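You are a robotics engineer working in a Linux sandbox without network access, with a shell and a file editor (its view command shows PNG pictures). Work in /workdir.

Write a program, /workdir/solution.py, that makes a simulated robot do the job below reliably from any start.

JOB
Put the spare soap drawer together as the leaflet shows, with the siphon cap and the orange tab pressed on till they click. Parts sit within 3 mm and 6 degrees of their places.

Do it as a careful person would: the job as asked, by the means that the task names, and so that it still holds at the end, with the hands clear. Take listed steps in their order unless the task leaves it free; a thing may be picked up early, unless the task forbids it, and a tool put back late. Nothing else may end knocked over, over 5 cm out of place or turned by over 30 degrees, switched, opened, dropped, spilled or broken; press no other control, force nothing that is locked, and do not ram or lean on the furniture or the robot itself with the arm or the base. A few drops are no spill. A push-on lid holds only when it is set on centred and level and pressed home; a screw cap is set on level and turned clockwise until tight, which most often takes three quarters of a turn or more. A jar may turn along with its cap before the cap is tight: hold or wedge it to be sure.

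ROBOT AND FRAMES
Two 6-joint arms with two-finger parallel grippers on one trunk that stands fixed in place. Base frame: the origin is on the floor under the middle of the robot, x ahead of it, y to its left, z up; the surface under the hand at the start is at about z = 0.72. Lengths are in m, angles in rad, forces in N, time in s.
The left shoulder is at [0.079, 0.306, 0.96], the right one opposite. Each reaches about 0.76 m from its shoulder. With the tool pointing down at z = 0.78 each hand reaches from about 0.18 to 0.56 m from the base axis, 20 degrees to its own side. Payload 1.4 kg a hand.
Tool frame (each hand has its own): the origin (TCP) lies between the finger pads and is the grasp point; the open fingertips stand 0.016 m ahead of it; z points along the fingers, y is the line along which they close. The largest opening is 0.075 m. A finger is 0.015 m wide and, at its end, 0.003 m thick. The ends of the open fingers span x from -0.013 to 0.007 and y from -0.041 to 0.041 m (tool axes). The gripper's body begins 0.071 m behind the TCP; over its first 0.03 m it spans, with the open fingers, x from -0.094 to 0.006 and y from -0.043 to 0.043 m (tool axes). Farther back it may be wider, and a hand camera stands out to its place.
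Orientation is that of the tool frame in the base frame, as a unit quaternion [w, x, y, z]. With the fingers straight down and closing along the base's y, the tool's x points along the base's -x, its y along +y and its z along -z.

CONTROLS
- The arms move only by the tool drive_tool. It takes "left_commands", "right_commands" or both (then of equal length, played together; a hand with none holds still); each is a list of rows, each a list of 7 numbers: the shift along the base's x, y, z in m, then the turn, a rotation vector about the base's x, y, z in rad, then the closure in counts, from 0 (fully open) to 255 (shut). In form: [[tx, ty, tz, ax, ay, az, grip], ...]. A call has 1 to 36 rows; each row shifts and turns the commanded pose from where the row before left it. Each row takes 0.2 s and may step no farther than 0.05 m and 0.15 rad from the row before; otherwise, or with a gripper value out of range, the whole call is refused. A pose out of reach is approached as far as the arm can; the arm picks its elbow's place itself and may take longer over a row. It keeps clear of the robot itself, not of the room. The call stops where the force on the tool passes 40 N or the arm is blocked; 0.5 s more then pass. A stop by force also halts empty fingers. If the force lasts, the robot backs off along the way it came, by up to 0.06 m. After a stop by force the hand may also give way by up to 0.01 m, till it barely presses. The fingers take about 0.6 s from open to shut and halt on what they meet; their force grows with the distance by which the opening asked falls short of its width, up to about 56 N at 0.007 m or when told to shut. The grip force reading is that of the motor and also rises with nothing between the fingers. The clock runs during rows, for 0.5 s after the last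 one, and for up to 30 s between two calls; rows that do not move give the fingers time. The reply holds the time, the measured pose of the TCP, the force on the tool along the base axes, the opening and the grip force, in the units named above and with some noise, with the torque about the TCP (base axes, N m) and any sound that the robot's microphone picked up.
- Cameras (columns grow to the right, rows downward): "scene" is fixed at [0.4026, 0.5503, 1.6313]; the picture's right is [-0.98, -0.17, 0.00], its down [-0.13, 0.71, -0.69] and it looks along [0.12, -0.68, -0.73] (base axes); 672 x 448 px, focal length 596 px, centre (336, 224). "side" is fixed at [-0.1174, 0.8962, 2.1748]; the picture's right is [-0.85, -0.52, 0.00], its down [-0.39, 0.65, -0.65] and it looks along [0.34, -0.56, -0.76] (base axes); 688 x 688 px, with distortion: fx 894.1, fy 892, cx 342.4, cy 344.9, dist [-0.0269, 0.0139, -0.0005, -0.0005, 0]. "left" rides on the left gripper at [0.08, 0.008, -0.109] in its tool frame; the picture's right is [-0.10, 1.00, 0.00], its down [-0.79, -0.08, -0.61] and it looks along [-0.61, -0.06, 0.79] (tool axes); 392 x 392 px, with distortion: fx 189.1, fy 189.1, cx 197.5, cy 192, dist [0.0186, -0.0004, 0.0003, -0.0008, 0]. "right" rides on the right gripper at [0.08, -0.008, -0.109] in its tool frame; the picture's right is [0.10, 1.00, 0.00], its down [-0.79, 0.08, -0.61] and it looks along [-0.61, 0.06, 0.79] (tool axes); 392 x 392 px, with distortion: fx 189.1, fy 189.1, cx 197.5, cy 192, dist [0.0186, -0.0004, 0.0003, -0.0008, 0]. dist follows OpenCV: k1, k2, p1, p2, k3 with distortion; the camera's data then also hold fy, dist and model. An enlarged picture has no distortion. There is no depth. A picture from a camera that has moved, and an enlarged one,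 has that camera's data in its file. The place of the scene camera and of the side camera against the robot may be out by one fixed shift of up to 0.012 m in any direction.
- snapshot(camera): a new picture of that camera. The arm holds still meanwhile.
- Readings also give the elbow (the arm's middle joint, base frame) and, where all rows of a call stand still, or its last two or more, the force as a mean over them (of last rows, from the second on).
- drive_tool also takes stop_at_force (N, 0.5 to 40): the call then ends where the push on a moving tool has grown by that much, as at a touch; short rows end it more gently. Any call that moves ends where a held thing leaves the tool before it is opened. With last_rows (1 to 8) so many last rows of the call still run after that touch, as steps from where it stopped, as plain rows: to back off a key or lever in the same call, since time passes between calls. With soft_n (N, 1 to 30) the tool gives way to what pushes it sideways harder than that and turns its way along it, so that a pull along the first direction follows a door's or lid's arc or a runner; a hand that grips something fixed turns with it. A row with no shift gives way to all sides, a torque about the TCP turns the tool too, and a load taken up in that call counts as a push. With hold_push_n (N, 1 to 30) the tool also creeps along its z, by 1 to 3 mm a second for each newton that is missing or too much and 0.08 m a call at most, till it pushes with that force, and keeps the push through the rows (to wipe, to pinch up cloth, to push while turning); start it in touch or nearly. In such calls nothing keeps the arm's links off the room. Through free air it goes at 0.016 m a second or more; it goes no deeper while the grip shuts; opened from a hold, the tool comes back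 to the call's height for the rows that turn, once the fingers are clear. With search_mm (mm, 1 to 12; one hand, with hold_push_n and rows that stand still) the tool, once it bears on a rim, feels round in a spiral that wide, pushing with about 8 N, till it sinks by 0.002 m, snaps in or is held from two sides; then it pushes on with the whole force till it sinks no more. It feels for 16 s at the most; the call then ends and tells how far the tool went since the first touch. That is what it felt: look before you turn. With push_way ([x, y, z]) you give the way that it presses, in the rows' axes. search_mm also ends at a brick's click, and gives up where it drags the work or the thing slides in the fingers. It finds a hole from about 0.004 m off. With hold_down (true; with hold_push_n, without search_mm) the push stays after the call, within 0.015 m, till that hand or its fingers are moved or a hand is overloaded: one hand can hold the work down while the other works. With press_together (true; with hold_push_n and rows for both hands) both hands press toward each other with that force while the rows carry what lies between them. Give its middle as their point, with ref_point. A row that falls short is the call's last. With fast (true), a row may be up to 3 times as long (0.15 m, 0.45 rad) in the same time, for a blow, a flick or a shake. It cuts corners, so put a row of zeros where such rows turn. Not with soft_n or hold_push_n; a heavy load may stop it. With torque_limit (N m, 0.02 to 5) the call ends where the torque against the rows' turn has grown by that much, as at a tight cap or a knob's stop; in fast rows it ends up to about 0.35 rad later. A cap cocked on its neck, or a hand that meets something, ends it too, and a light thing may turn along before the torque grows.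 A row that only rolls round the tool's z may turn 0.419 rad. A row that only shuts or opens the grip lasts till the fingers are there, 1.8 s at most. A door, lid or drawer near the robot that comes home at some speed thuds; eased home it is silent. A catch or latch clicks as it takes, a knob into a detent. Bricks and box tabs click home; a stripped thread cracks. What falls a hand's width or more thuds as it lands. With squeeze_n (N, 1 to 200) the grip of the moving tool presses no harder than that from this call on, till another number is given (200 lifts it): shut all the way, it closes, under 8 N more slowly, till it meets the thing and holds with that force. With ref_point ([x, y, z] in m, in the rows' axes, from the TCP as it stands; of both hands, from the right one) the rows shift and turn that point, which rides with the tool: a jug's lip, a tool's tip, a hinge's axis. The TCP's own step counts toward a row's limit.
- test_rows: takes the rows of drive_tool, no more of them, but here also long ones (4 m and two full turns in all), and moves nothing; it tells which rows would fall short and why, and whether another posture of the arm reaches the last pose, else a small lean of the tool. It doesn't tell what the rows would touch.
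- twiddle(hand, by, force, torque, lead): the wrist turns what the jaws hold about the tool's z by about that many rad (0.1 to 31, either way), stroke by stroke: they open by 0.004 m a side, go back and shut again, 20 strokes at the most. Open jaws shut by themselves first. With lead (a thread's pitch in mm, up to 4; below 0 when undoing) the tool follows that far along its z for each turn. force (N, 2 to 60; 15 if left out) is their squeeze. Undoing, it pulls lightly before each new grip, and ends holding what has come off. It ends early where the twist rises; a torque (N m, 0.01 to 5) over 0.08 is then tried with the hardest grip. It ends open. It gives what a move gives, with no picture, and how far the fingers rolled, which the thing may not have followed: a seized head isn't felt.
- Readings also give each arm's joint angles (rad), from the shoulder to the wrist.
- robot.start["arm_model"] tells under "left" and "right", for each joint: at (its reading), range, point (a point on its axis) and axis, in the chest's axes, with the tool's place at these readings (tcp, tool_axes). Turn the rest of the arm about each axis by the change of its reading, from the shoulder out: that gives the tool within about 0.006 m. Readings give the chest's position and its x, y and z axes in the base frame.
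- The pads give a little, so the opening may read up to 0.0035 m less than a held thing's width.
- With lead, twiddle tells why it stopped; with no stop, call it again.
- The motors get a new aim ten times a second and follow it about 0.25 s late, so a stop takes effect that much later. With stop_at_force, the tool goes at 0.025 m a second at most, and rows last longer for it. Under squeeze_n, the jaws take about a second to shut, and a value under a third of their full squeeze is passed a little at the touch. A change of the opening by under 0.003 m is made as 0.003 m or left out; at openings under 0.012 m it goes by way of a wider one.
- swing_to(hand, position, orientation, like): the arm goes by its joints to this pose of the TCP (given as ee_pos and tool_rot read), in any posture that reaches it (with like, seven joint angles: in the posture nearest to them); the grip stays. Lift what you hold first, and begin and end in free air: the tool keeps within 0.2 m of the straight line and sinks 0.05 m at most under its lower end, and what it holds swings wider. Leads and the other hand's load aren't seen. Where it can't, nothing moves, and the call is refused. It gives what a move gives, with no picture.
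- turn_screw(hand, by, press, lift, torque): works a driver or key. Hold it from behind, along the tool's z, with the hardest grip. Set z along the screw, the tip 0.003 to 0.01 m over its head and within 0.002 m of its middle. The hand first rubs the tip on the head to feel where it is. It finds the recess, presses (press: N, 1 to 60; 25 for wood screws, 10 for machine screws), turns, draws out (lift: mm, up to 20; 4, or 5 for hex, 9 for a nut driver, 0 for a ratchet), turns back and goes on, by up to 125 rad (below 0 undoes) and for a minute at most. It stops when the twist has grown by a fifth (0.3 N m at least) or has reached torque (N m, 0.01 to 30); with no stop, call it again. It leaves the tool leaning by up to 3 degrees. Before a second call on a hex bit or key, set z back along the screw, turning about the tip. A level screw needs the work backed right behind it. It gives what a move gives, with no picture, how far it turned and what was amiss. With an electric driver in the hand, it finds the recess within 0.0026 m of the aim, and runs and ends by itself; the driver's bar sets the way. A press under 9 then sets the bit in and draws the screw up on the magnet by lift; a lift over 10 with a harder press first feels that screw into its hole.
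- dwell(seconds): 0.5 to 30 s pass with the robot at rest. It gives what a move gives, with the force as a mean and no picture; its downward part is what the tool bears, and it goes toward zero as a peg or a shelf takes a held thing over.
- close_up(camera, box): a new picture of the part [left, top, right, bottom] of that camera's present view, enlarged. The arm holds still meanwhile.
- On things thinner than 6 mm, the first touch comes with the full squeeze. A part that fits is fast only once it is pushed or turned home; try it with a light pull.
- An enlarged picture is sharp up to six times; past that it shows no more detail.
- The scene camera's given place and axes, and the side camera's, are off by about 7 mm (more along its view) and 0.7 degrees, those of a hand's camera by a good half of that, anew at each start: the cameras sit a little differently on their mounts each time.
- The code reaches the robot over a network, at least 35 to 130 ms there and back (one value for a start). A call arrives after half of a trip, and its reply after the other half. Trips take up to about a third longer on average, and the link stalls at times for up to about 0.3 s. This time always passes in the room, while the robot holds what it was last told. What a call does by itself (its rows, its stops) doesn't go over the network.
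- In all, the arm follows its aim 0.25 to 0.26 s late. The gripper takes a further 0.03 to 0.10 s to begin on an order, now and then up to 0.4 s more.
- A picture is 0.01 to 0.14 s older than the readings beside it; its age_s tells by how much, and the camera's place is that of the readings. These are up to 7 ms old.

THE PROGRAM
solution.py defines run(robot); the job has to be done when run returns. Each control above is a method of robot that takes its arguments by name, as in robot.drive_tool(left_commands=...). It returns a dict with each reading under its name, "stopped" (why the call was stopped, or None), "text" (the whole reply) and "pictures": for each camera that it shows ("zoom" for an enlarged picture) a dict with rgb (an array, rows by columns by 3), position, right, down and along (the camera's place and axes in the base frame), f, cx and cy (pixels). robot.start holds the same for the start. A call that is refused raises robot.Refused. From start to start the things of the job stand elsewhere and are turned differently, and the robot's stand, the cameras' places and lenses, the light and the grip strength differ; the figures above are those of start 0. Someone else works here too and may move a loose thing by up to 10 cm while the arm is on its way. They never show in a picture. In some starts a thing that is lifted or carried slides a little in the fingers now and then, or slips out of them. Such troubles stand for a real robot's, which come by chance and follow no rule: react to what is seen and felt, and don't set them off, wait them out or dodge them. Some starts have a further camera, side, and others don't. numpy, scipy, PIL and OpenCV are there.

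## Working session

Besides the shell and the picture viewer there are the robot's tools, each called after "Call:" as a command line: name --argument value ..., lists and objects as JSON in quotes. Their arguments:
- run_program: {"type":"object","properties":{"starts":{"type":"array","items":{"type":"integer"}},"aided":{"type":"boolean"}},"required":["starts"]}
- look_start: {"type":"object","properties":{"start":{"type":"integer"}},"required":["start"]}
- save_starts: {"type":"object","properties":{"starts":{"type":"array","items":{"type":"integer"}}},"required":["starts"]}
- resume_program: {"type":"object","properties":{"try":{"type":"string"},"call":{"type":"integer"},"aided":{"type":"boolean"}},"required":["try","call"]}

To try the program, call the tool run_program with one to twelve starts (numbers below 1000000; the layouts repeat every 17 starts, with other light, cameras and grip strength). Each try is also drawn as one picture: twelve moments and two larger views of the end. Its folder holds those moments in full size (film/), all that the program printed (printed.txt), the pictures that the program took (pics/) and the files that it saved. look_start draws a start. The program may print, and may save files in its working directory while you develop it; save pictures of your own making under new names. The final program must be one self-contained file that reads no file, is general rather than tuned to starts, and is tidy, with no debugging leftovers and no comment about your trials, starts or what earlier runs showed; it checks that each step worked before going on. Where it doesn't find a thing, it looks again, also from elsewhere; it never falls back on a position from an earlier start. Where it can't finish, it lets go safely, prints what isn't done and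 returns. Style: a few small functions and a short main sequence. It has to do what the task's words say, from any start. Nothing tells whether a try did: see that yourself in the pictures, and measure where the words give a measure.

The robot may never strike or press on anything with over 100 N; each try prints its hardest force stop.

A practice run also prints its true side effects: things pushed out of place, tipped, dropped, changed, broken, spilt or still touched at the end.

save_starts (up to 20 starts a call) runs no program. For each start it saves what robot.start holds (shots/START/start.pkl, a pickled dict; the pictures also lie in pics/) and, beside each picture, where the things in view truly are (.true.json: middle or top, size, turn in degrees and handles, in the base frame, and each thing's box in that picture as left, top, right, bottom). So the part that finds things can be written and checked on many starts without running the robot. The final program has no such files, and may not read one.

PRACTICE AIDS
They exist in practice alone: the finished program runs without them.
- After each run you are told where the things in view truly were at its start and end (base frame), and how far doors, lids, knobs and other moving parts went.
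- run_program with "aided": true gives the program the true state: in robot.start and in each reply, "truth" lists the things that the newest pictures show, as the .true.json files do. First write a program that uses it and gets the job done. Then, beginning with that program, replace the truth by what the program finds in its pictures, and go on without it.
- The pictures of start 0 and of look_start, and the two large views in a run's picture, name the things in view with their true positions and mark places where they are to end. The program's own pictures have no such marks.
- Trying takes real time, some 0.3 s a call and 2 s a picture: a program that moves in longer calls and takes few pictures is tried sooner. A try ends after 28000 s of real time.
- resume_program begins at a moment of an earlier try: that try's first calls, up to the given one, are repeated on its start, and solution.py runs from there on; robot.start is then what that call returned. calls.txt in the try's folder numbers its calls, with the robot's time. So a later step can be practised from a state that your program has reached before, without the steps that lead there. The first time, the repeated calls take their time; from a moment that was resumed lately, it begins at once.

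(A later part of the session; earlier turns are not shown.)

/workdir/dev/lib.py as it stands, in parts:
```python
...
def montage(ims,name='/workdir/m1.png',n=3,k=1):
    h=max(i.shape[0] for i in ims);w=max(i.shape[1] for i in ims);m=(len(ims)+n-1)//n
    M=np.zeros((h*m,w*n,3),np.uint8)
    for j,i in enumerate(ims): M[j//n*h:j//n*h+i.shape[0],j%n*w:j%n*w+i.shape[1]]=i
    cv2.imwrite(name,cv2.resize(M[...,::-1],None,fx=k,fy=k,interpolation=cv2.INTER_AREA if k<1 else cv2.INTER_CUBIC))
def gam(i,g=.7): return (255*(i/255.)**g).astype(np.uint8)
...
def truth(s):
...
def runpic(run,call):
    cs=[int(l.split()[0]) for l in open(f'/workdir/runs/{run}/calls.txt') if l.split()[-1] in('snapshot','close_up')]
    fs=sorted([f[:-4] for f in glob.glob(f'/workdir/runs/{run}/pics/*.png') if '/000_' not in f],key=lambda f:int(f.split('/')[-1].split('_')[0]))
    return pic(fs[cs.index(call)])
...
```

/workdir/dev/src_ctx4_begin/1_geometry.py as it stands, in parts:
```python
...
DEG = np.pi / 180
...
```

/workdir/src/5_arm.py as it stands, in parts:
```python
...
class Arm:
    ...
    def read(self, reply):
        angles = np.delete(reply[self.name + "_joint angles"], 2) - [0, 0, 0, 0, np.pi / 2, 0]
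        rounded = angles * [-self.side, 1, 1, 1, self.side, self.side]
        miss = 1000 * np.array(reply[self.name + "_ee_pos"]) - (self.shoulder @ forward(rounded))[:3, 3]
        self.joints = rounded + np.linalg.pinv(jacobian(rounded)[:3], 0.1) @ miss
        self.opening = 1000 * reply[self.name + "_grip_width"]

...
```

```bash
cd /workdir && cat src/9_work.py; cat dev/debug.py dev/quiet.py dev/only.py dev/lg.sh dev/ed.py
```

```text
# ---------------------------------------------------------------- measuring

GRIP_FORCE = 30
SLIDING, SEATED = (3, 0.5, 3, 0.02, 0.15, 0.02), (2, 2, 5, 0.05, 0.05, 0.05)
STEADY, KINEMATICS = (1, 1, 1, 0.01, 0.01, 0.01), (0.7, 0.7, 0.7, 0.002, 0.002, 0.002)


def anchored(view, spread):
    """The view with its camera where the drawer body in its picture says it is."""
    seen = fit(BODY, np.eye(4), [view], 1.5, spread)
    if seen.score < 0.75:
        guesses = along_sight(view, BODY, np.eye(4), (-6, 0, 6), (-2, 0, 2))
        seen = max(seen, search(BODY, guesses, [view], 12, spread, level=False, tries=3), key=evidence)
    return View(view.picture, inv(seen.pose) @ view.pose, view.screens) if evidence(seen) > 30 else view


def fixed_views(cell, shape, pose):
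    """Close-ups of the drawer body and a shape at it from the fixed cameras, tied to the body anew."""
    views = []
    for camera in cell.cameras:
        if cell.sees(camera, shape, pose) > 0.15:
            views.append(anchored(cell.look(camera, np.vstack([surround(shape, pose, 20), BODY.corners])), STEADY))
            cell.cameras[camera] = views[-1].pose
    return views


def measure_load(cell, arm):
    """Finds how the part sits in the fingers, also after it slid or swung in them; gives the view of it."""
    shape, tool = arm.part.shape, arm.tool()
    pads, pose = tool @ PADS, tool @ arm.held
    view = cell.look(arm.name, surround(shape, pose, 20))
    sightings = [Sighting(view, shape, pose, [1])]
    seen = adjust(sightings, pads, np.zeros((1, 6)), SLIDING, 1.5)
    if seen.score < 0.8:
        coarse = view.scaled(0.9 / view.zoom_at(pads[:3, 3]))
        trials = [slide(coarse, shape, twisted(pads, [0, 0, 0, 0, swing * DEG, 0]) @ pose, 15, level=False)
                  for swing in range(-42, 43, 3)]
        starts = [gap(np.eye(4), inv(pads) @ trial @ inv(pose) @ pads) for _, trial in ranked(trials)[:6]]
        seen = max(seen, *(adjust(sightings, pads, start[None], SLIDING, 2.5) for start in starts), key=evidence)
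    if seen.score < 0.45:
        raise Trouble(f"the {arm.part.name} is not to be seen in the hand")
    arm.held = inv(tool) @ twisted(pads, seen.pose[0]) @ pose
    return view


def locate(cell, arm, shape, held, close_up):
    """Finds from all cameras at once where the hand is over the drawer body, and how the shape sits in it."""
    tool, pads, pose = arm.tool(), arm.tool() @ PADS, arm.tool() @ held
    whole, fixed = cell.look(arm.name), fixed_views(cell, shape, pose)
    scenery = [(BODY, np.eye(4))] + [(part.shape, cell.poses[part]) for part in cell.done if part is CUP]
    sightings = ([Sighting(view, *thing, [-1, 0]) for view in (whole, close_up) for thing in scenery]
                 + [Sighting(close_up, shape, pose, [0, 1])] + [Sighting(view, shape, pose, [1, 1]) for view in fixed])
    motions = [np.eye(4), anchored(whole, AS_SEEN).pose @ inv(whole.pose)]
    if fixed:
        motions.append(search(shape, [pose], fixed, 10, STEADY, level=False).pose @ inv(pose))
    starts = [np.array([gap(np.eye(4), inv(pads) @ motion @ pads), np.zeros(6)]) for motion in motions]
    seen = max((adjust(sightings, pads, start, (KINEMATICS, STEADY), 1.2) for start in starts), key=evidence)
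    if seen.score < 0.5:
        raise Trouble(f"the {arm.name} hand is not to be made out over the drawer body")
    arm.learn(twisted(pads, seen.pose[0]) @ tool)
    return inv(tool) @ twisted(pads, seen.pose[1]) @ pose


def misfit(cell, part):
    """The twist from the part's place to where it is, about its middle."""
    middle = shift(*part.shape.middle)
    twists = gap(cell.goal(part) @ part.symmetries @ middle, cell.poses[part] @ middle)
    return twists[norm(twists[:, 3:], axis=1).argmin()]


# ---------------------------------------------------------------- handling

def sight(cell, arm, part, pose, radius):
    """The part's pose as the hand sees it, if it sees enough of it."""
    if cell.sees(arm.name, part.shape, pose) < 0.3:
        return pose
    view = cell.look(arm.name, surround(part.shape, pose, radius + 5))
    seen = search(part.shape, [spun(part.shape, pose, a * DEG) for a in (-4, 0, 4)], [view], radius, AS_SEEN)
    if seen.score < 0.5 or norm(gap(pose, seen.pose)[3:]) > 15 * DEG:
        del cell.poses[part]
        raise Trouble(f"the {part.name} is not where it was")
    return seen.pose


def pick(cell, part, step):
    """Takes hold of the part as planned and lifts it."""
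    arm, pose = step.arm, cell.poses[part]
    cell.travel(arm, swivelled(pose @ step.grasp, step.skew))
    arm.grip(step.width + JAW_ROOM)
    if audit(cell):
        raise Trouble("something was moved meanwhile")
    arm.glide(shift(z=30) @ swivelled(sight(cell, arm, part, pose, 12) @ step.grasp, step.skew))
    pose = sight(cell, arm, part, pose, 12)
    for attempt in range(5):
        tool = swivelled(pose @ step.grasp, step.skew)
        arm.glide(shift(z=7) @ tool, 5)
        arm.glide(tool, 2, free=False)
        arm.sink_to(tool[2, 3], 1.5)
        pose = sight(cell, arm, part, pose, 4)
        miss = gap(PADS, inv(arm.tool()) @ pose @ step.grasp @ PADS)
        if (abs(miss[:3]) < np.array([2, 3, 1.5]) * (1 + attempt / 3)).all():
            break
    del cell.poses[part]
    arm.grip(0, GRIP_FORCE)
    if abs(arm.opening + 1 - step.width) > 3:
        arm.grip(step.width + JAW_ROOM)
        raise Trouble(f"the fingers did not close on the {part.name} as planned")
    arm.part, arm.width = part, step.width
    arm.held = nudged(PADS, miss * [1, 0, 1, 0, 1, 0]) @ inv(step.grasp @ PADS)
    arm.glide(shift(z=25) @ arm.tool(), 4, free=False)
    measure_load(cell, arm)


def let_go(cell, arm):
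    """Opens the fingers as far as there is room and draws them straight up."""
    terrain, tool, part = cell.terrain(margin=2), arm.tool(), arm.part
    openings = [round(min(75, arm.width + room)) for room in (18, 14, 10, RELEASE_ROOM)]
    rooms = [terrain.clearance(tool[None], hand_hull(opening, arm.side))[0] for opening in openings]
    cell.poses[part], arm.part = tool @ arm.held, None
    arm.grip(openings[np.argmax(np.minimum(rooms, 0))])
    arm.glide(shift(z=35) @ arm.tool(), 4)


def set_down(cell, arm, spot):
    """Stands the held part on the board, choosing another spot if the grip no longer suits this one."""
    part, grasp = arm.part, inv(arm.held)
    spots = np.concatenate([spot[None], free_spots(cell, part, [shift(*-spot[:2, 3]) @ spot], 600)])
    costs = reach_costs(arm, cell.terrain(), spots @ grasp, arm.width + RELEASE_ROOM, 25, slack=3)
    spot = spots[np.argmin(costs + np.minimum(norm(gap(spot, spots)[:, :3], axis=1), 10))]
    cell.travel(arm, spot @ grasp)
    if audit(cell) or costs.min() == np.inf:
        raise Trouble(f"there is no room to set the {part.name} down")
    measure_load(cell, arm)
    tool = spot @ inv(arm.held)
    arm.glide(shift(z=10) @ tool, 5)
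    arm.glide(tool, 2, free=False)
    arm.sink_to(tool[2, 3] - 4, 1.0)
    let_go(cell, arm)
    cell.poses[part] = spot
    cell.poses[part] = sight(cell, arm, part, spot, 10)


def enter(cell, arm, heading):
    """Lines the held part up over its place and starts it in, until pictures show that it has entered."""
    part = arm.part
    for attempt in range(20):
        close_up = measure_load(cell, arm)
        arm.held = locate(cell, arm, part.shape, arm.held, close_up)
        entry = shift(z=part.rise) @ cell.goal(part) @ heading
        height = gap(entry, arm.tool() @ arm.held)[2]
        if height < -min(5.5, 0.55 * part.rise):
            return
        target = arm.solve(part.outset @ entry @ inv(arm.held))
        slopes, tolerance = arm.slopes(target, arm.held) * part.levers[:, None], 0.6 + 0.05 * attempt
        above = height - part.outset[2, 3]
        if not 0.5 < above < 9 or arm.drop_miss(target, slopes) > 1.3 * tolerance:
            if not 0.5 < above < 15:
                arm.glide(shift(z=12) @ arm.tool(target), 4, free=above > 0)
            arm.line_up(target, slopes, 4, tolerance)
            continue
        tool, depth = entry @ inv(arm.held), min(9, part.rise + 1)
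        if part.outset[2, 3]:
            arm.drop(tool[2, 3] + 4, free=False)
        arm.sink_to(tool[2, 3] - depth, 2)
        if arm.tool()[2, 3] > tool[2, 3] - depth + 3:
            arm.bear(3, arm.held, wiggle=1)
    raise Trouble(f"the {part.name} does not go in")


def seat(cell, arm, heading, fall):
    """Carries the held part to its place, lowers it as far as the fingers have room, and lets go."""
    part = arm.part
    cell.travel(arm, shift(z=part.rise) @ part.outset @ cell.goal(part) @ heading @ inv(arm.held))
    enter(cell, arm, heading)
    tool = shift(z=fall) @ cell.goal(part) @ heading @ inv(arm.held)
    for _ in range(3):
        if arm.tool()[2, 3] > tool[2, 3] + 2 + 2 * part.clicks:
            arm.glide(tool, 3, free=False)
        if arm.tool()[2, 3] > tool[2, 3] + 4 + 2 * part.clicks:
            arm.bear(3, arm.held, wiggle=1)
    let_go(cell, arm)
    check_seat(cell, arm, part)


def check_seat(cell, arm, part):
    """Finds where a part has come to rest, between where it was left and its place."""
    left_at, down = cell.poses[part], misfit(cell, part)[:3]
    starts = [shift(*-share * down) @ left_at for share in np.linspace(0, 1, 2 + int(abs(down[2]) / 3))]
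    whole = anchored(cell.look(arm.name), AS_SEEN)
    close_up = cell.look(arm.name, np.vstack([surround(part.shape, start, 15) for start in starts]))
    views = [View(close_up.picture, whole.pose, close_up.screens), *fixed_views(cell, part.shape, starts[-1])]
    seen = max((fit(part.shape, start, views, 2, SEATED) for start in starts), key=evidence)
    if seen.score < 0.5:
        del cell.poses[part]
        raise Trouble(f"the {part.name} is not to be seen at its place")
    cell.poses[part] = seen.pose


def deliver(cell, arm, spot=None):
    """Takes the held part to its place or, if a spot is given or the grip does not suit, to the board."""
    part, grasp = arm.part, Grasps(inv(arm.held)[None], np.array([arm.width]), 0)
    (cost,), (heading,), (fall,) = seat_costs(arm, cell.terrain(), part, cell.goal(part), grasp, slack=3)
    if spot is None and cost < np.inf:
        seat(cell, arm, heading, fall)
    else:
        set_down(cell, arm, part.rests[int(part is GATE)] if spot is None else spot)


def press(cell, part):
    """Bears on the part's top with shut fingers, harder and harder until it clicks or is down."""
    arm, tool, tip = plan_press(cell, part)
    cell.travel(arm, tool)
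    arm.grip(0, GRIP_FORCE)
    arm.glide(shift(z=14) @ tool, 5)
    shape = fingers(round(arm.opening))
    tool = tool @ inv(locate(cell, arm, shape, np.eye(4), cell.look(arm.name, surround(shape, tool, 20))))
    target = arm.solve(tool)
    arm.line_up(target, arm.slopes(target, tip) * np.c_[[1, 1, 1, 3, 3, 3]], 4, 1.0)
    arm.sink_to(tool[2, 3] - 4, 1.0)
    heard = arm.clicks
    for force in (6, 12, 18, 23, 27, 30) if part.clicks else (4,):
        if arm.clicks == heard:
            arm.bear(force, tip, wiggle=not part.clicks)
    if arm.clicks > heard:
        cell.clicked.add(part)
    arm.glide(shift(z=35) @ tool, 4)
    check_seat(cell, arm, part)


# ---------------------------------------------------------------- the job

def is_home(cell, part):
    miss = misfit(cell, part)
    return norm(miss[:3]) < 2.3 and norm(miss[3:5]) < 4.5 * DEG and (part in cell.clicked or not part.clicks)


def has_entered(cell, part):
    miss = misfit(cell, part)
    return norm(miss[:2]) < 4 and miss[2] < part.rise - 1.5 and norm(miss[3:]) < 14 * DEG


def advance(cell, part):
    """Takes the next step with a part, whatever state it is in."""
    for arm in cell.arms:
        if arm.part:
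            return deliver(cell, arm)
    audit(cell)
    if has_entered(cell, part):
        return press(cell, part)
    if part.turns != 2 and part not in cell.known_heading:
        check_heading(cell, part)
    step = plan_step(cell, part)
    pick(cell, part, step)
    deliver(cell, step.arm, step.spot)


def install(cell, part):
    troubles = []
    for _ in range(16):
        try:
            advance(cell, part)
        except Trouble as trouble:
            troubles.append(str(trouble))
            if troubles.count(str(trouble)) > (1 if "found" in str(trouble) else 3):
                raise
            print(f"Trying again: {trouble}.")
        if part in cell.poses and is_home(cell, part):
            cell.done.append(part)
            return
    raise Trouble(f"the {part.name} could not be put in its place")


def run(robot):
    cell = Cell(robot)
    try:
        for arm in cell.arms:
            arm.go(PARKED)
        find_body(cell)
        for arm in cell.arms:
            calibrate(cell, arm)
        for part in PARTS:
            install(cell, part)
    except Trouble as trouble:
        print(f"Stopped: {trouble}. Not done:", ", ".join(p.name for p in PARTS if p not in cell.done))
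    for arm in cell.arms:
        cell.park(arm)
import pickle as _pk, time as _tm, sys as _sys, traceback as _tb
np.set_printoptions(precision=2,suppress=True,linewidth=190)
_N=[0];_G={};_T={}
def _gam(i): return (255*(i/255.)**.7).astype(np.uint8)
def _draw(v,sh,T,text,im=None):
    im=_gam(v.picture['rgb']).copy() if im is None else im;v=View(v.picture,v.pose,v.screens)
    for u in v.project(moved(T,seen_edges(v,sh,T)[0]))-.5: cv2.circle(im,(int(u[0]*16),int(u[1]*16)),10,(255,0,0),-1,cv2.LINE_AA,4)
    cv2.putText(im,text,(4,14),0,.45,(255,255,0),1);return im
def _name(sh): return next((p.name for p in PARTS if p.shape is sh),'body' if sh is BODY else 'fingers')
def _g(a,b): return np.round(gap(a,b)*np.repeat([1,1/DEG],3),1)
def _log(*a): print('[%d]'%_G.get('calls',0),*a)
def _wrapfit(fname):
    f=globals()[fname]
    def w(shape,pose,views,*a,**k):
        top=not _G.get('in');_G['in']=True
        try: r=f(shape,pose,views,*a,**k)
        finally:
            if top: _G['in']=False
        if top:
            _N[0]+=1;p0=pose[0] if fname=='search' else pose;who=_sys._getframe(1).f_code.co_name;who=_sys._getframe(2).f_code.co_name if who[0]=='<' else who
            _log('#%d'%_N[0],who,fname,_name(shape),'%.2f'%r.score,r.count,_g(p0,r.pose))
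            ims=[_draw(v,shape,r.pose,'%d %s %s %.2f'%(_N[0],who,_name(shape),r.score)) for v in views]
            if ims:
                h=max(i.shape[0] for i in ims);cv2.imwrite('f%03d.jpg'%_N[0],np.hstack([np.pad(i,((0,h-i.shape[0]),(0,0),(0,0))) for i in ims])[...,::-1],[1,90])
        return r
    globals()[fname]=w
_wrapfit('fit');_wrapfit('search');_wrapfit('refine')
def _trace(owner,name,show=None):
    f=getattr(owner,name) if owner else globals()[name]
    def w(*a,**k):
        try: r=f(*a,**k)
        except Trouble as e: _log(name,'TROUBLE',e);raise
        _log(name,show(r,*a) if show else '');return r
    setattr(owner,name,w) if owner else globals().__setitem__(name,w)
class _Robot:
    def __init__(s,r): 
        s.r=r;s.start=r.start;s.Refused=r.Refused
        for t in r.start.get('truth') or []: _G.setdefault('truth',{})[t['name'].split()[-1]]=t
    def __getattr__(s,n):
        def call(**k):
            if _tm.time()-_G['t0']>_G.get('cap',2000): raise RuntimeError('time cap')
            _G['calls']=_G.get('calls',0)+1;t=_tm.time();r=getattr(s.r,n)(**k);_T.setdefault(n[:5]+k.get('camera','')[:2],[]).append(_tm.time()-t)
            for t in r.get('truth') or []: _G.setdefault('truth',{})[t['name'].split()[-1]]=t
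            if n=='drive_tool':
                odd=[l for l in r['text'].split('\n') if not l.startswith(('clock','left_','right_','chest','left joints','right joints','stops so far'))]
                if odd: _log('TEXT',str(odd).replace('hand out of reach, approached as far as the arm can','OOR'))
            return r
        return call
def _vs(cell,part,pose):
    t=_G.get('truth',{}).get(part.name);b=_G.get('truth',{}).get('body')
    mid=moved(pose,part.shape.middle);yaw=np.arctan2(*(pose[1::-1,2] if part is CAP else pose[1::-1,0]))/DEG
    if not t or not b: return mid,round(yaw,1)
    B=shift(*1000*np.array(b['centre'][:2]),729)@turn(Z,b['yaw']*DEG)
    return mid,'err',mid-moved(inv(B),1000*np.array(t['centre'])),round((yaw-t['yaw']+b['yaw']+90)%360-90,1)
_learn=Arm.learn
def _l(s,tool):
    before=s.tool();_learn(s,tool);_log('learn',s.name,_g(before,tool))
Arm.learn=_l
_run=run
def run(robot):
    t=_G['t0']=_tm.time()
    import builtins;P=builtins.print;f=open('log.txt','w')
    def p(*a):
        P(*a,file=f);f.flush()
        if not str(a[0]).startswith('[') and not _G.get('quiet'): P(*a)
    globals()['print']=p
    try: _run(_Robot(robot))
    except Exception: print('time cap' if 'time cap' in _tb.format_exc() else _tb.format_exc()[-900:])
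    finally:
        print('real %.0f s, cpu %.0f, %d calls'%(_tm.time()-t,_tm.process_time(),_G.get('calls',0)));_pk.dump(_F,open('follow.pkl','wb'));_pk.dump(_S,open('states.pkl','wb'));print({k:(len(v),round(sum(v))) for k,v in _T.items()})
def _top(name,show=None):
    f=globals()[name]
    def w(*a,**k):
        _log('>>',name,*[x.name for x in a if isinstance(x,(Part,Arm))])
        r=f(*a,**k)
        if show: _log('<<',name,*show(r,*a))
        return r
    globals()[name]=w
def _tilt(T): return round(float(np.arccos(np.clip(-T[2,2],-1,1))/DEG))
_top('plan_step',lambda r,c,p:(r.arm.name,'tilt',_tilt(c.poses[p]@r.grasp),'w',r.width,'cost %.1f'%r.cost,None if r.spot is None else r.spot[:3,3],'q',r.arm.solve(c.poses[p]@r.grasp)))
_top('find',lambda r,c,p:(p.name,*_vs(c,p,c.poses[p])))
for _n in('pick','set_down','seat','press','check_heading','let_go'): _top(_n)
_top('check_seat',lambda r,c,a,p:(p.name,'MISFIT',np.round(misfit(c,p)*np.repeat([1,1/DEG],3),1)))
def _save(items,who,score):
    _N[0]+=1;ims=[]
    for v,things in items:
        im=None
        for sh,T in things: im=_draw(v,sh,T,'%d %s %.2f'%(_N[0],who,score),im)
        ims.append(im)
    h=max(i.shape[0] for i in ims);cv2.imwrite('f%03d.jpg'%_N[0],np.hstack([np.pad(i,((0,h-i.shape[0]),(0,0),(0,0))) for i in ims])[...,::-1],[1,90]);return _N[0]
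_ad=adjust
def adjust(sightings,centre,tw,*a):
    r=_ad(sightings,centre,tw,*a)
    if not _G.get('in'): _G.setdefault('adj',[]).append((r,sightings,centre))
    return r
def _best(who):
    A=_G.pop('adj');r,S,C=max(A,key=lambda a:evidence(a[0]));V={}
    for s in S: V.setdefault(id(s.view),(s.view,[]))[1].append((s.shape,twisted(C,s.signs@r.pose)@s.pose))
    return 'f%d'%_save(V.values(),who,r.score),'/'.join('%.2f'%a[0].score for a in A[:3]),'%.2f'%r.score,np.round(r.pose*np.repeat([1,1/DEG],3),1).ravel()
_ml=measure_load
def measure_load(cell,arm):
    _G['adj']=[]
    try: return _ml(cell,arm)
    finally: _log('HELD',*_best('held'),'open %.1f'%arm.opening)
_lo=locate
def locate(cell,arm,shape,held,cu):
    _G['adj']=[];_dump('loc',cell,arm=arm.name,held=held)
    try: r=_lo(cell,arm,shape,held,cu)
    finally: _log('LOC',*_best('loc'))
    p=arm.part
    if p:
        tw=gap(shift(z=p.rise)@cell.goal(p)@p.symmetries,arm.tool()@r)*np.repeat([1,1/DEG],3);_log('LOAD',p.name,'vs entry',np.round(tw[norm(tw[:,3:],axis=1).argmin()],1))
    return r
def _state(cell):
    nm=lambda p:p and p.name
    return dict(cameras=dict(cell.cameras),origin=cell.origin,poses={p.name:T for p,T in cell.poses.items()},sets={k:[p.name for p in getattr(cell,k)] for k in('done','clicked','known_heading')},
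        arms=[dict({k:v for k,v in vars(a).items() if k!='robot'},part=nm(a.part),sightings=list(a.sightings)) for a in cell.arms])
_S=[]
def _dump(kind,cell,**k): _S.append(dict(k,kind=kind,call=_G.get('calls',0),state=_state(cell)))
_adv=advance
def advance(cell,part):
    _dump('adv',cell,part=part.name);_log('ADV',part.name,'t=%d'%(_tm.time()-_G['t0']));return _adv(cell,part)
_ins=install
def install(cell,part):
    if part.name in _G.get('only',part.name) and part not in cell.done: _ins(cell,part)
_ci=Cell.__init__
def _c(s,r): _G['cell']=s;_ci(s,r)
Cell.__init__=_c
def _arm(name,show):
    f=getattr(Arm,name)
    def w(s,*a,**k):
        n=_G.get('calls',0);T=s.tool();r=f(s,*a,**k);_log(' ',name,'calls',_G.get('calls',0)-n,*show(s,T,*a,**k));return r
    setattr(Arm,name,w)
_arm('glide',lambda s,T,pose,*a,**k:('by',_g(T,pose)[:3],'miss',_g(pose,s.tool())))
_arm('line_up',lambda s,T,t,sl,h,tol:('miss %.2f'%s.drop_miss(t,sl),'h %.1f'%(s.tool()[2,3]-s.tool(t)[2,3]),'q',s.joints))
_arm('sink_to',lambda s,T,h,tol:('by %.1f short %.1f'%(h-T[2,3],s.tool()[2,3]-h),))
_arm('bear',lambda s,T,f,*a,**k:(f,'moved',_g(T,s.tool())))
_arm('grip',lambda s,T,o,*a:(o,'->%.1f'%s.opening))

_F=[];_fo=Arm.follow
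def _f(s,*st,free=True):
    path=np.vstack([s.joints,*st]);rec=dict(arm=s.name,path=path,free=free,band=s.friction(path[-1])[1],sag=s.friction(path[-1])[0],aim=s.aim,part=s.part and s.part.name,who=_sys._getframe(1).f_code.co_name,call=_G.get('calls',0))
    _fo(s,*st,free=free);_F.append(dict(rec,q=s.joints))
Arm.follow=_f
_pl=Arm.play
def _p(s,*a,**k):
    part=s.part
    try: _pl(s,*a,**k)
    except Trouble:
        if part and not s.part: _log('SLIP',part.name,(s.tool()@s.held)[:3,3])
        raise
Arm.play=_p
_G['quiet']=True
_G['only']='cup grid tab panel'
#!/bin/bash
# usage: lg.sh run [level] ; level 0 = outline, 1 = + LOAD/line_up, 2 = everything but fits
f=/workdir/runs/$1/log.txt
case ${2:-0} in
0) grep -v -E "#[0-9]+ |learn|^\[[0-9]+\]   |LOAD|HELD|LOC|>> (find|plan_step|check_seat|let_go)" $f;;
1) grep -v -E "#[0-9]+ |learn|  glide|  grip|  sink_to|>> (find|plan_step|check_seat)" $f;;
2) grep -v -E "#[0-9]+ |learn" $f;;
3) cat $f;;
esac | awk -v a=${3:-0} -v b=${4:-99999} '{if(match($0,/^\[[0-9]+\]/)) n=substr($0,2,RLENGTH-2)+0; if(n>=a&&n<=b) print}' | sed -e 's/  */ /g' | cut -c1-190
def sub(f,a,b,n=1):
    import glob
    f=f if '/' in f else glob.glob('/workdir/src/'+f+'*')[0]
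    s=open(f).read();assert s.count(a)>=1,(f,a);assert n==0 or s.count(a)==1,('many',a);open(f,'w').write(s.replace(a,b))
def fn(f,name,new):
    """replace a top-level function or a method by name"""
    import glob,re
    f=f if '/' in f else glob.glob('/workdir/src/'+f+'*')[0]
    L=open(f).read().split('\n');i=[k for k,l in enumerate(L) if re.match(r'\s*def '+name+r'\(',l)];assert len(i)==1,(name,i);i=i[0]
    ind=len(L[i])-len(L[i].lstrip());j=i+1
    while j<len(L) and (not L[j].strip() or len(L[j])-len(L[j].lstrip())>ind): j+=1
    while not L[j-1].strip(): j-=1
    L[i:j]=new.strip('\n').split('\n');open(f,'w').write('\n'.join(L))
```

```bash
cd /workdir && sed -n 196,216p src/5_arm.py
```

```text
                self.drive([[0.015, 0.015 * self.side, 0.03, 0, 0, 0]])
                self.aim = self.rest_aim()
                raise Trouble(f"the {self.name} arm came too near the robot itself")
        self.aim = self.rest_aim() if "out of reach" in reply["text"] else aims[-1]

    def follow(self, *stretches, free=True):
        """Leads each joint by its dead band and relaxes at the end; learns from moves in free air."""
        path = np.vstack([self.joints, *stretches])
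        moving = np.ptp(path, axis=0) > 0.05 * DEG
        ways = np.sign(np.diff(path, axis=0))
        for k in range(1, len(ways)):
            ways[k] = np.where(ways[k] == 0, ways[k - 1], ways[k])
        sag, band = self.friction(path[-1])
        aims = path[1:] + ways * band
        self.play(np.where(moving, sag + [*aims, aims[-1], aims[-1], path[-1]], self.aim))
        short = (path[-1] - self.joints) * moving * free
        if abs(short).max() > 4 * DEG:
            self.aim = self.rest_aim()
        else:
            gains = np.where([ways[-1] > 0, ways[-1] < 0], SAME_WAY_GAIN, OTHER_WAY_GAIN)
            self.leads = (self.leads + gains * short.clip(-1.5 * DEG, 1.5 * DEG)).clip(-3 * DEG, 3 * DEG)
```

```bash
cd /workdir && dev/lg.sh 020_start2 0 | tail -50; ls runs/020_start2 | tail -30
```

```text
[35] ADV cup t=159
[42] << find grid [ 398.26 -126.16 10.46] err [ 1.81 0.52 -0.54] 0.4
[46] << find gate [-220.05 -169.93 30.45] err [ 0.72 -0.69 0.45] -0.0
[49] << find cap [159.37 -84.85 7.29] err [ 2.34 -0.26 -0.71] 10.4
[53] << find cup [214.8 -10.99 27.52] err [ 0.7 0.37 -0.48] -0.1
[57] << find tab [ 149.72 -221.2 7.11] err [ 1.86 -0.36 0.11] 180.6
[61] << find panel [-136.64 9.6 34.65] err [-0.19 -0.55 0.65] 0.3
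[65] << find sieve [-314.63 15.94 31.88] err [-0.54 -1.45 0.88] 179.7
[65] >> check_heading cup
[67] << plan_step right tilt 30 w 48.8 cost 2.2 None q [-0.03 0.93 1.26 0.93 0.52 1.49]
[67] >> pick cup
[83] >> seat right
[154] << check_seat cup MISFIT [-0.2 0.3 0.1 -0. 0. 0. ]
[154] ADV grid t=543
[156] << plan_step right tilt 24 w 12.0 cost 1.6 None q [-0.39 0.46 2.28 0.02 0.17 0.4 ]
[156] >> pick grid
[167] << find cap [158.57 -81.37 7.6 ] err [ 1.14 0.08 -0.4 ] -87.3
Trying again: something was moved meanwhile.
[167] ADV grid t=574
[169] << plan_step right tilt 24 w 12.0 cost 1.6 None q [-0.39 0.46 2.28 0.02 0.17 0.4 ]
[169] >> pick grid
[182] >> seat right
[209] << check_seat grid MISFIT [ 0.3 0.3 0.4 -0. -0.1 -0.1]
[209] ADV tab t=698
[211] << plan_step right tilt 45 w 28.0 cost 2.9 None q [ 0.62 0.45 2.73 -0.74 -0.38 -0.42]
[211] >> pick tab
[225] >> seat right
[250] << check_seat tab MISFIT [ 0.2 0. 1.7 -0.1 0.4 0. ]
[250] ADV tab t=814
[252] >> press tab
[269] TEXT ['heard: snap']
[275] << check_seat tab MISFIT [ 0.1 -0. 0.6 -0. 0.6 -0.1]
[275] ADV panel t=896
[277] >> check_heading panel
[280] << plan_step right tilt 63 w 14.0 cost 3.1 None q [ 0.73 1.24 0.95 -0.04 -0.57 -0.34]
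[280] >> pick panel
[310] >> seat right
Trying again: the panel is not to be seen in the hand.
[314] ADV panel t=1054
[314] >> seat right
Trying again: the panel is not to be seen in the hand.
[317] ADV panel t=1065
[317] >> seat right
Trying again: the panel is not to be seen in the hand.
[319] ADV panel t=1075
[319] >> seat right
Stopped: the panel is not to be seen in the hand. Not done: gate, sieve, cap, panel
real 1096 s, cpu 102, 322 calls
{'drive': (153, 844), 'snapssc': (20, 24), 'closesc': (29, 23), 'snapssi': (20, 19), 'closesi': (26, 36), 'closele': (7, 5), 'closeri': (49, 31), 'snapsri': (18, 12)}
f180.jpg
f181.jpg
f182.jpg
f183.jpg
f184.jpg
f185.jpg
f186.jpg
f187.jpg
f188.jpg
f189.jpg
f190.jpg
f191.jpg
f192.jpg
f193.jpg
f194.jpg
f195.jpg
f196.jpg
f197.jpg
f198.jpg
f199.jpg
f200.jpg
f201.jpg
film
film.png
follow.pkl
log.txt
pics
printed.txt
solution.py
states.pkl
```

View /workdir/start0/pics/000_scene.png

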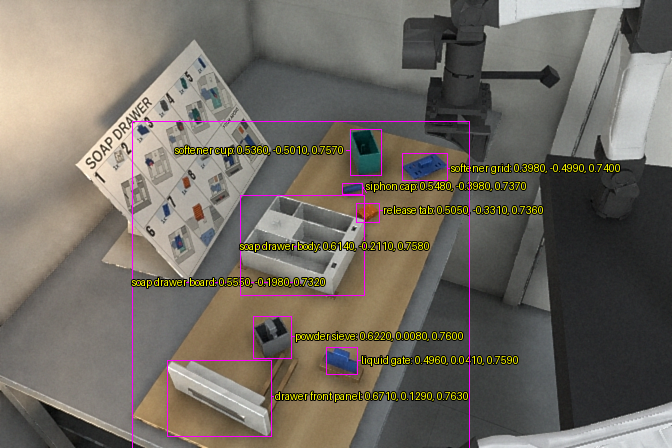

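```bash
cd /workdir && dev/lg.sh 020_start2 3 275 316; cat dev/show.py
```

```text
[275] #181 anchored fit body 0.87 1105 [-0.3 0.2 -0. 0. -0. 0.1]
[275] #182 check_seat fit tab 0.83 343 [-0.2 -0.1 -1.1 -0. 0.2 -0.1]
[275] #183 check_seat fit tab 0.83 343 [ 0. -0. 0.6 0. 0.2 -0.1]
[275] << check_seat tab MISFIT [ 0.1 -0. 0.6 -0. 0.6 -0.1]
[275] ADV panel t=896
[277] #184 has_left fit panel 0.87 637 [-0.2 -0.3 -0. -0.1 -0.3 -0.2]
[277] #185 has_left fit sieve 0.79 608 [-0.3 -0.3 -0.1 -0.2 0.1 -0.1]
[277] >> check_heading panel
[280] #186 examine search panel 0.86 298 [ 0.1 0. 0.5 -0.2 -0.1 3.4]
[280] #187 examine search panel 0.67 353 [-5.7 -5.1 2.7 -5.1 1.8 2.2]
[280] >> plan_step panel
[280] << plan_step right tilt 63 w 14.0 cost 3.1 None q [ 0.73 1.24 0.95 -0.04 -0.57 -0.34]
[280] >> pick panel
[283] grip calls 1 30.0 ->29.9
[285] #188 has_left fit panel 0.86 637 [-0.3 -0.3 -0. -0.1 -0.3 -0.2]
[285] #189 has_left fit sieve 0.80 608 [-0.3 -0.3 -0.1 -0.2 0.1 -0.2]
[286] #190 sight search panel 0.78 202 [-2. 0.9 2.4 0.3 0.1 3.8]
[287] glide calls 1 by [ -1.8 -0. -19.4] miss [ 2.5 -0.8 -3.8 -0.6 -0.9 -0.2]
[288] #191 sight search panel 0.74 193 [-2. 1.1 2.1 0.4 0.1 3.8]
[289] glide calls 1 by [ -2.6 1. -19.6] miss [ 1.2 0.2 -1.6 -0.3 -0.4 -0.2]
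[290] glide calls 1 by [-1.2 -0.2 -5.4] miss [-0.9 0.3 1.6 0. 0.1 -0. ]
[292] sink_to calls 2 by -1.6 short -1.1
[293] #192 sight search panel 0.56 178 [ 15.6 -56. -1.4 0.3 -0.6 4.5]
[294] glide calls 1 by [ 15.5 -57.3 6.7] miss [ 0.2 1. -3.3 0.1 -0.1 -0.3]
[295] glide calls 1 by [-0.2 -1. -3.7] miss [ 0.3 1.9 1.1 0.1 0. -0.1]
[295] sink_to calls 0 by -1.1 short 1.1
[296] #193 sight search panel 0.65 169 [-19.5 53.5 -0.9 -1.5 0.1 5.4]
[297] glide calls 1 by [-19.6 53.4 5.2] miss [-0.1 1.2 2.8 0.4 0.4 -0.4]
[298] glide calls 1 by [ 0.1 -1.2 -9.8] miss [-2.6 2.9 4. 0.9 0.6 -0. ]
[299] sink_to calls 1 by -4.0 short 0.7
[300] #194 sight search panel 0.57 213 [ 11.9 -39.7 0.7 0.4 0.5 4.6]
[301] glide calls 1 by [ 13.2 -42.2 7. ] miss [ 0. 1.2 -1.1 0.2 -0.3 -0.4]
[302] glide calls 1 by [-0. -1.2 -5.9] miss [-0.5 0.5 1.7 0.2 -0.2 -0.2]
[303] sink_to calls 1 by -1.7 short 1.0
[304] #195 sight search panel 0.54 189 [0.3 7.8 0.4 1.2 1.5 0.9]
[305] glide calls 1 by [1.9 6. 6.3] miss [-1. 1.6 2.4 0.2 0.5 0. ]
[306] glide calls 1 by [ 1. -1.6 -9.4] miss [ 1.3 0.1 -0.1 -0. 0. -0.1]
[306] sink_to calls 0 by 0.1 short -0.1
[307] #196 sight search panel 0.55 141 [-41.1 131.4 -2.8 0.5 -1.3 6. ]
[308] grip calls 1 0 ->13.6
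[309] glide calls 1 by [ 0. 0. 25.] miss [ 3.9 -3.4 -10.5 -1.1 -1.5 0.1]
[310] HELD f197 0.38/0.43/0.52 0.52 [-0. -0.4 -0.9 2.6 -8.8 -0.3] open 13.6
[310] >> seat right
[311] glide calls 1 by [ 0. 0. 125.] miss [ 2.3 -2.2 -8.6 -0.9 -1.1 0.1]
[314] HELD f198 0.38/0.35/0.29 0.38 [ 1. -0.3 0.6 0.1 -0.4 -0.4] open 13.3
Trying again: the panel is not to be seen in the hand.
[314] ADV panel t=1054
[314] >> seat right
[315] glide calls 1 by [ 0. 0. 10.] miss [-0.4 -0.2 -0.2 0.6 0.1 0. ]
import sys,cv2,numpy as np,glob
d='/workdir/runs/'+sys.argv[1];k=1;W=1600;ns=[]
for a in sys.argv[2:]:
    if a.startswith('k='): k=float(a[2:])
    else: ns.append(a)
ims=[cv2.imread('%s/f%03d.jpg'%(d,int(n))) if n.isdigit() else cv2.imread(glob.glob(d+'/'+n)[0]) for n in ns]
ims=[cv2.resize(i,None,fx=k,fy=k,interpolation=cv2.INTER_AREA if k<1 else cv2.INTER_CUBIC) for i in ims]
W=max(W,max(i.shape[1] for i in ims));rows=[[]]
for i in ims:
    if sum(j.shape[1] for j in rows[-1])+i.shape[1]>W: rows.append([])
    rows[-1].append(i)
R=[np.hstack([np.pad(i,((0,max(j.shape[0] for j in r)-i.shape[0]),(0,0),(0,0))) for i in r]) for r in rows];W=max(r.shape[1] for r in R)
cv2.imwrite('/workdir/m1.png',np.vstack([np.pad(r,((0,0),(0,W-r.shape[1]),(0,0))) for r in R]))
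```

```bash
cd /workdir && python3 dev/show.py 020_start2 190 191 192 193 196 197 198 k=0.8
```

```text
(no output)
```

View /workdir/m1.png

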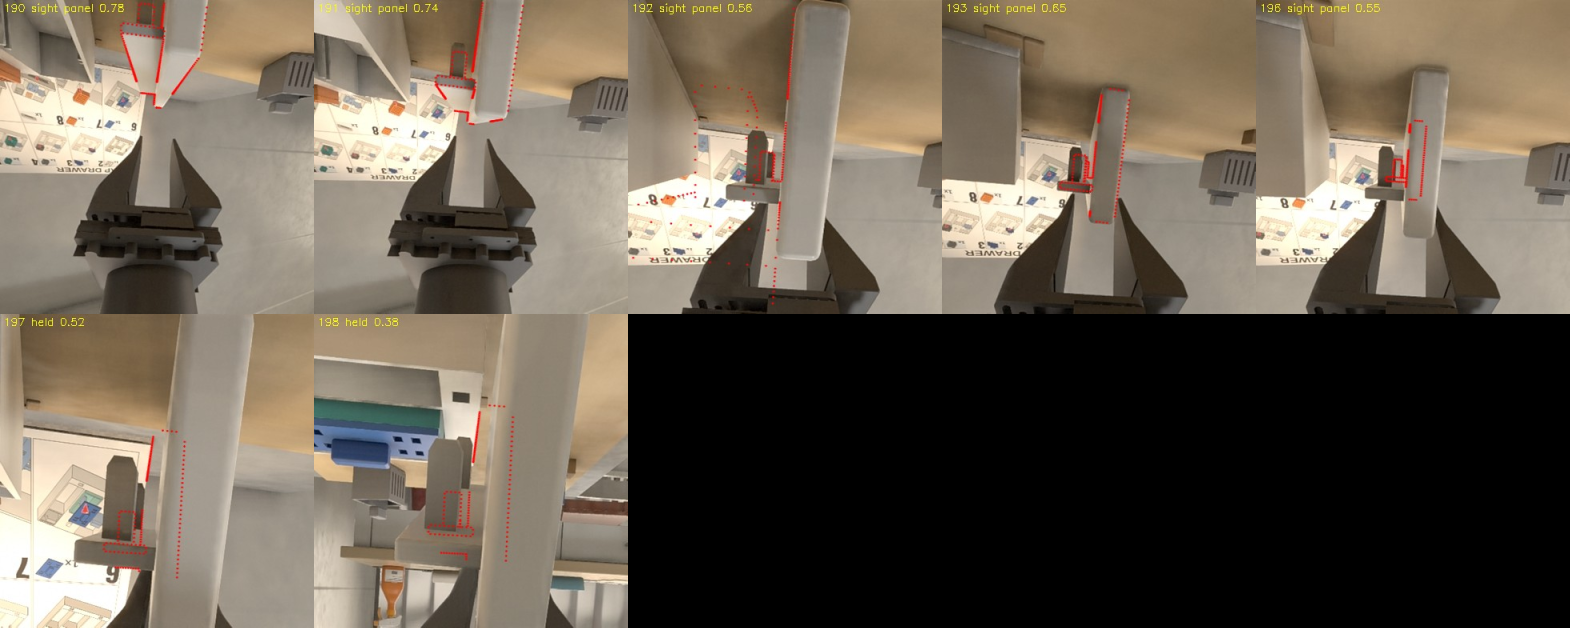

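```bash
cd /workdir && cat dev/lib.py; cat dev/plantest.py dev/planall.py; ls runs/020_start2/pics | tail -20
```

```text
import glob,pickle,json,time,sys,os
for _f in sorted(glob.glob('/workdir/src/*.py')): exec(compile(open(_f).read(),_f,'exec'))
np.set_printoptions(precision=2,suppress=True,linewidth=190)
def montage(ims,name='/workdir/m1.png',n=3,k=1):
    h=max(i.shape[0] for i in ims);w=max(i.shape[1] for i in ims);m=(len(ims)+n-1)//n
    M=np.zeros((h*m,w*n,3),np.uint8)
    for j,i in enumerate(ims): M[j//n*h:j//n*h+i.shape[0],j%n*w:j%n*w+i.shape[1]]=i
    cv2.imwrite(name,cv2.resize(M[...,::-1],None,fx=k,fy=k,interpolation=cv2.INTER_AREA if k<1 else cv2.INTER_CUBIC))
def gam(i,g=.7): return (255*(i/255.)**g).astype(np.uint8)
def draw(v,items,k=1,col=(255,0,0),text=None):
    im=cv2.resize(gam(v.picture['rgb']),None,fx=k,fy=k,interpolation=cv2.INTER_CUBIC)
    for sh,T in items:
        for u in v.project(moved(T,seen_edges(v,sh,T)[0]))*k-.5: cv2.circle(im,(int(u[0]*16),int(u[1]*16)),12,col,-1,cv2.LINE_AA,4)
    if text: cv2.putText(im,text,(4,16),0,.5,(255,255,0),1)
    return im
def truth(s):
    d={}
    for f in glob.glob(f'/workdir/shots/{s}/pics/*.true.json'):
        for t in json.load(open(f))['things']: d[t['name'].split()[-1]]=t
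    g=d['gate'];B=shift(*g['centre'][:2]*np.array([1e3,1e3]),729)@turn(Z,g['yaw']*DEG)@shift(170,-220.5)@turn(Z,-90*DEG)
    if 'body' in d: B[:2,3]=np.array(d['body']['centre'][:2])*1e3
    out={}
    for k,t in d.items():
        if k in('gate','sieve','cup','cap','grid','tab','panel'):
            T=shift(t['centre'][0]*1e3,t['centre'][1]*1e3,729)@turn(Z,t['yaw']*DEG)
            if k=='panel': T=T@shift(0,-3)
            if k=='cap': T=T@shift(0,0,t['centre'][2]*1e3-729)@turn(Y,90*DEG)@shift(0,0,-20.5)
            out[k]=inv(B)@T
    return B,out,d
def start(s): return pickle.load(open(f'/workdir/shots/{s}/start.pkl','rb'))
def pic(path):
    d=json.load(open(path+'.json'));d['rgb']=cv2.imread(path+'.png')[...,::-1].copy();return d
def runpic(run,call):
    cs=[int(l.split()[0]) for l in open(f'/workdir/runs/{run}/calls.txt') if l.split()[-1] in('snapshot','close_up')]
    fs=sorted([f[:-4] for f in glob.glob(f'/workdir/runs/{run}/pics/*.png') if '/000_' not in f],key=lambda f:int(f.split('/')[-1].split('_')[0]))
    return pic(fs[cs.index(call)])
def runview(run,call):
    p=runpic(run,call);B=truth(int(run.split('start')[1])%17)[0];return View(p,inv(B)@reported_pose(p))
def bodyview(run,call):
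    v=runview(run,call);s=search(BODY,along_sight(v,BODY,np.eye(4),range(-30,31,10),range(-6,7,2)),[v],50,FREE,level=False,tries=5)
    return View(v.picture,inv(s.pose)@v.pose,[(BODY,np.eye(4))])
def fitdims(make,p,groups,n=3):
    """groups: list of [views, pose]; Gauss-Newton on the score of dims by coordinate search"""
    def cost(p):
        sh=Shape(make(*p));c=[]
        for g in groups:
            T=fit(sh,g[1],g[0],.6,FREE).pose
            for v in g[0]:
                m=match(Sighting(v,sh,T,[1]),T,np.zeros((1,6)),.5)
                if m: r,_,t=m(np.zeros((1,6)));c.append(t/(1+6*r*r))
        return -np.concatenate(c).mean()
    p=np.array(p,float);c=cost(p)
    for st in (1,.5,.25)[:n]:
        for i in range(len(p)):
            for d in (st,-st):
                for _ in range(6):
                    q=p.copy();q[i]+=d;k=cost(q)
                    if k<c-1e-4: p,c=q,k
                    else: break
        print(st,p,round(c,3))
    return p
exec(open('/workdir/dev/lib.py').read())
def mk(s):
    class R: start=globals()['start'](s)
    B,P,_=truth(s);cell=Cell(R);cell.origin=inv(B)
    for a in cell.arms: a.stand_at(inv(B))
    for p in PARTS:
        if p.name in P:
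            T=P[p.name]
            if p is CAP: T=max([T@turn(Z,k*np.pi/2) for k in range(4)],key=lambda T:T[2,1])
            cell.poses[p]=T
    return cell
def chain(cell,p):
    d='';t=time.time()
    try:
        for k in range(5):
            st=plan_step(cell,p);tool=cell.poses[p]@st.grasp
            d+='%s%d%s'%(st.arm.name[0],np.arccos(-tool[2,2].clip(-1,1))/DEG,'S' if st.skew else '')
            if st.spot is None: break
            cell.poses[p]=st.spot;d+='>'
        c,h,f=seat_costs(st.arm,cell.terrain(p),p,cell.goal(p),Grasps(st.grasp[None],np.array([st.width]),0))
        d+=' c%.1f f%d'%(st.cost,f[0])
    except Trouble as e: d+=' FAIL'
    return p.name+':'+d+' %.0fs'%(time.time()-t)
exec(open('/workdir/dev/plantest.py').read())
for s in map(int,sys.argv[1:]):
    cell=mk(s);o=[]
    for p in PARTS:
        if p in cell.poses: o.append(chain(cell,p))
        cell.poses[p]=cell.goal(p)
    print(s,*o,sep=' | ')
print([len(clear_grasps(p,False).costs) for p in PARTS])
325_zoom.json
325_zoom.png
328_zoom.json
328_zoom.png
333_zoom.json
333_zoom.png
337_zoom.json
337_zoom.png
340_zoom.json
340_zoom.png
343_zoom.json
343_zoom.png
348_zoom.json
348_zoom.png
351_zoom.json
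351_zoom.png
353_zoom.json
353_zoom.png
355_zoom.json
355_zoom.png
```

```bash
cd /workdir && cat > dev/t1.py <<'E'
exec(open('/workdir/dev/lib.py').read())
ps=[runpic('020_start2',c) for c in (288,293,310,314)]
montage([gam(p['rgb']) for p in ps[1:]],n=3,k=1.35)
for p in ps: print(p['f'],p['cx'],p['cy'])
for s in range(17):
    B,P,d=truth(s);print(s,B[:2,3].round(),round(np.arctan2(B[1,0],B[0,0])/DEG),{k:tuple(int(v) for v in T[:2,3]) for k,T in P.items()})
E
python3 dev/t1.py
```

```text
192.6 196.9 192.2
268.7 202.4 269.2
565.5 216.5 371.0
599.3 235.0 355.0
0 [ 614. -211.] -103 {'gate': (-218, -171), 'sieve': (-215, -41), 'cup': (300, -10), 'grid': (329, -145), 'panel': (-347, -20), 'cap': (209, -38), 'tab': (141, -79)}
1 [684.  24.] -85 {'gate': (-220, -169), 'sieve': (-135, -80), 'cup': (110, -170), 'grid': (382, -173), 'panel': (-110, -198), 'cap': (32, -227), 'tab': (289, -201)}
2 [580. -55.] -101 {'gate': (-220, -169), 'sieve': (-314, 17), 'cup': (214, -11), 'grid': (396, -126), 'panel': (-139, 9), 'cap': (176, -90), 'tab': (147, -220)}
3 [520.   7.] -87 {'gate': (-220, -169), 'sieve': (-330, -228), 'cup': (158, -99), 'grid': (333, -214), 'panel': (-252, -32), 'cap': (376, -119), 'tab': (85, -194)}
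4 [549. 127.] -81 {'gate': (-220, -170), 'sieve': (-302, -209), 'cup': (404, -59), 'grid': (385, -173), 'panel': (-236, 15), 'cap': (288, -21), 'tab': (153, -36)}
5 [674. -29.] -77 {'gate': (-220, -169), 'sieve': (-94, -150), 'cup': (-26, -219), 'grid': (340, -215), 'panel': (-289, -72), 'cap': (261, -2), 'tab': (115, -85)}
6 [528. -59.] -97 {'gate': (-221, -169), 'sieve': (-150, -7), 'cup': (354, -55), 'grid': (367, -222), 'panel': (-293, 5), 'cap': (87, -160), 'tab': (40, -237)}
7 [617.  74.] -81 {'gate': (-218, -171), 'sieve': (-93, -152), 'cup': (353, -152), 'grid': (104, -197), 'panel': (-202, -4), 'cap': (11, -135), 'tab': (257, -65)}
8 [610. -63.] -95 {'gate': (-220, -169), 'sieve': (-337, -4), 'cup': (248, -137), 'grid': (279, -32), 'panel': (-212, 18), 'cap': (393, -199), 'tab': (23, -182)}
9 [572.  29.] -93 {'gate': (-220, -168), 'sieve': (-137, -131), 'cup': (262, -7), 'grid': (320, -124), 'panel': (-240, -39), 'cap': (-125, -34), 'tab': (51, -170)}
10 [520. -29.] -100 {'gate': (-218, -171), 'sieve': (-311, -210), 'cup': (196, -33), 'grid': (432, -170), 'panel': (-307, -49), 'cap': (-126, -176), 'tab': (129, -153)}
11 [ 622. -160.] -103 {'gate': (-220, -169), 'sieve': (-279, 19), 'cup': (185, -75), 'grid': (303, -141), 'panel': (-256, -43), 'cap': (-18, -163), 'tab': (296, -25)}
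12 [547.  40.] -87 {'gate': (-220, -169), 'sieve': (-323, -203), 'cup': (181, -14), 'grid': (348, -41), 'panel': (-314, -17), 'cap': (90, -191), 'tab': (-29, -235)}
13 [ 639. -109.] -102 {'gate': (-220, -169), 'sieve': (-90, -158), 'cup': (155, -138), 'grid': (366, -53), 'panel': (-377, -166), 'cap': (-138, -100), 'tab': (12, -215)}
14 [ 651. -159.] -94 {'gate': (-220, -169), 'sieve': (-99, -203), 'cup': (292, -53), 'grid': (222, -41), 'panel': (-370, -161), 'cap': (175, -29), 'tab': (230, -236)}
15 [519.  70.] -78 {'gate': (-220, -168), 'sieve': (-383, -94), 'cup': (115, -159), 'grid': (242, 2), 'panel': (-199, 9), 'cap': (234, -180), 'tab': (139, -39)}
16 [537.  38.] -94 {'gate': (-219, -169), 'sieve': (-303, -148), 'cup': (221, -19), 'grid': (394, -120), 'panel': (-164, -113), 'cap': (126, -155), 'tab': (116, -237)}
```

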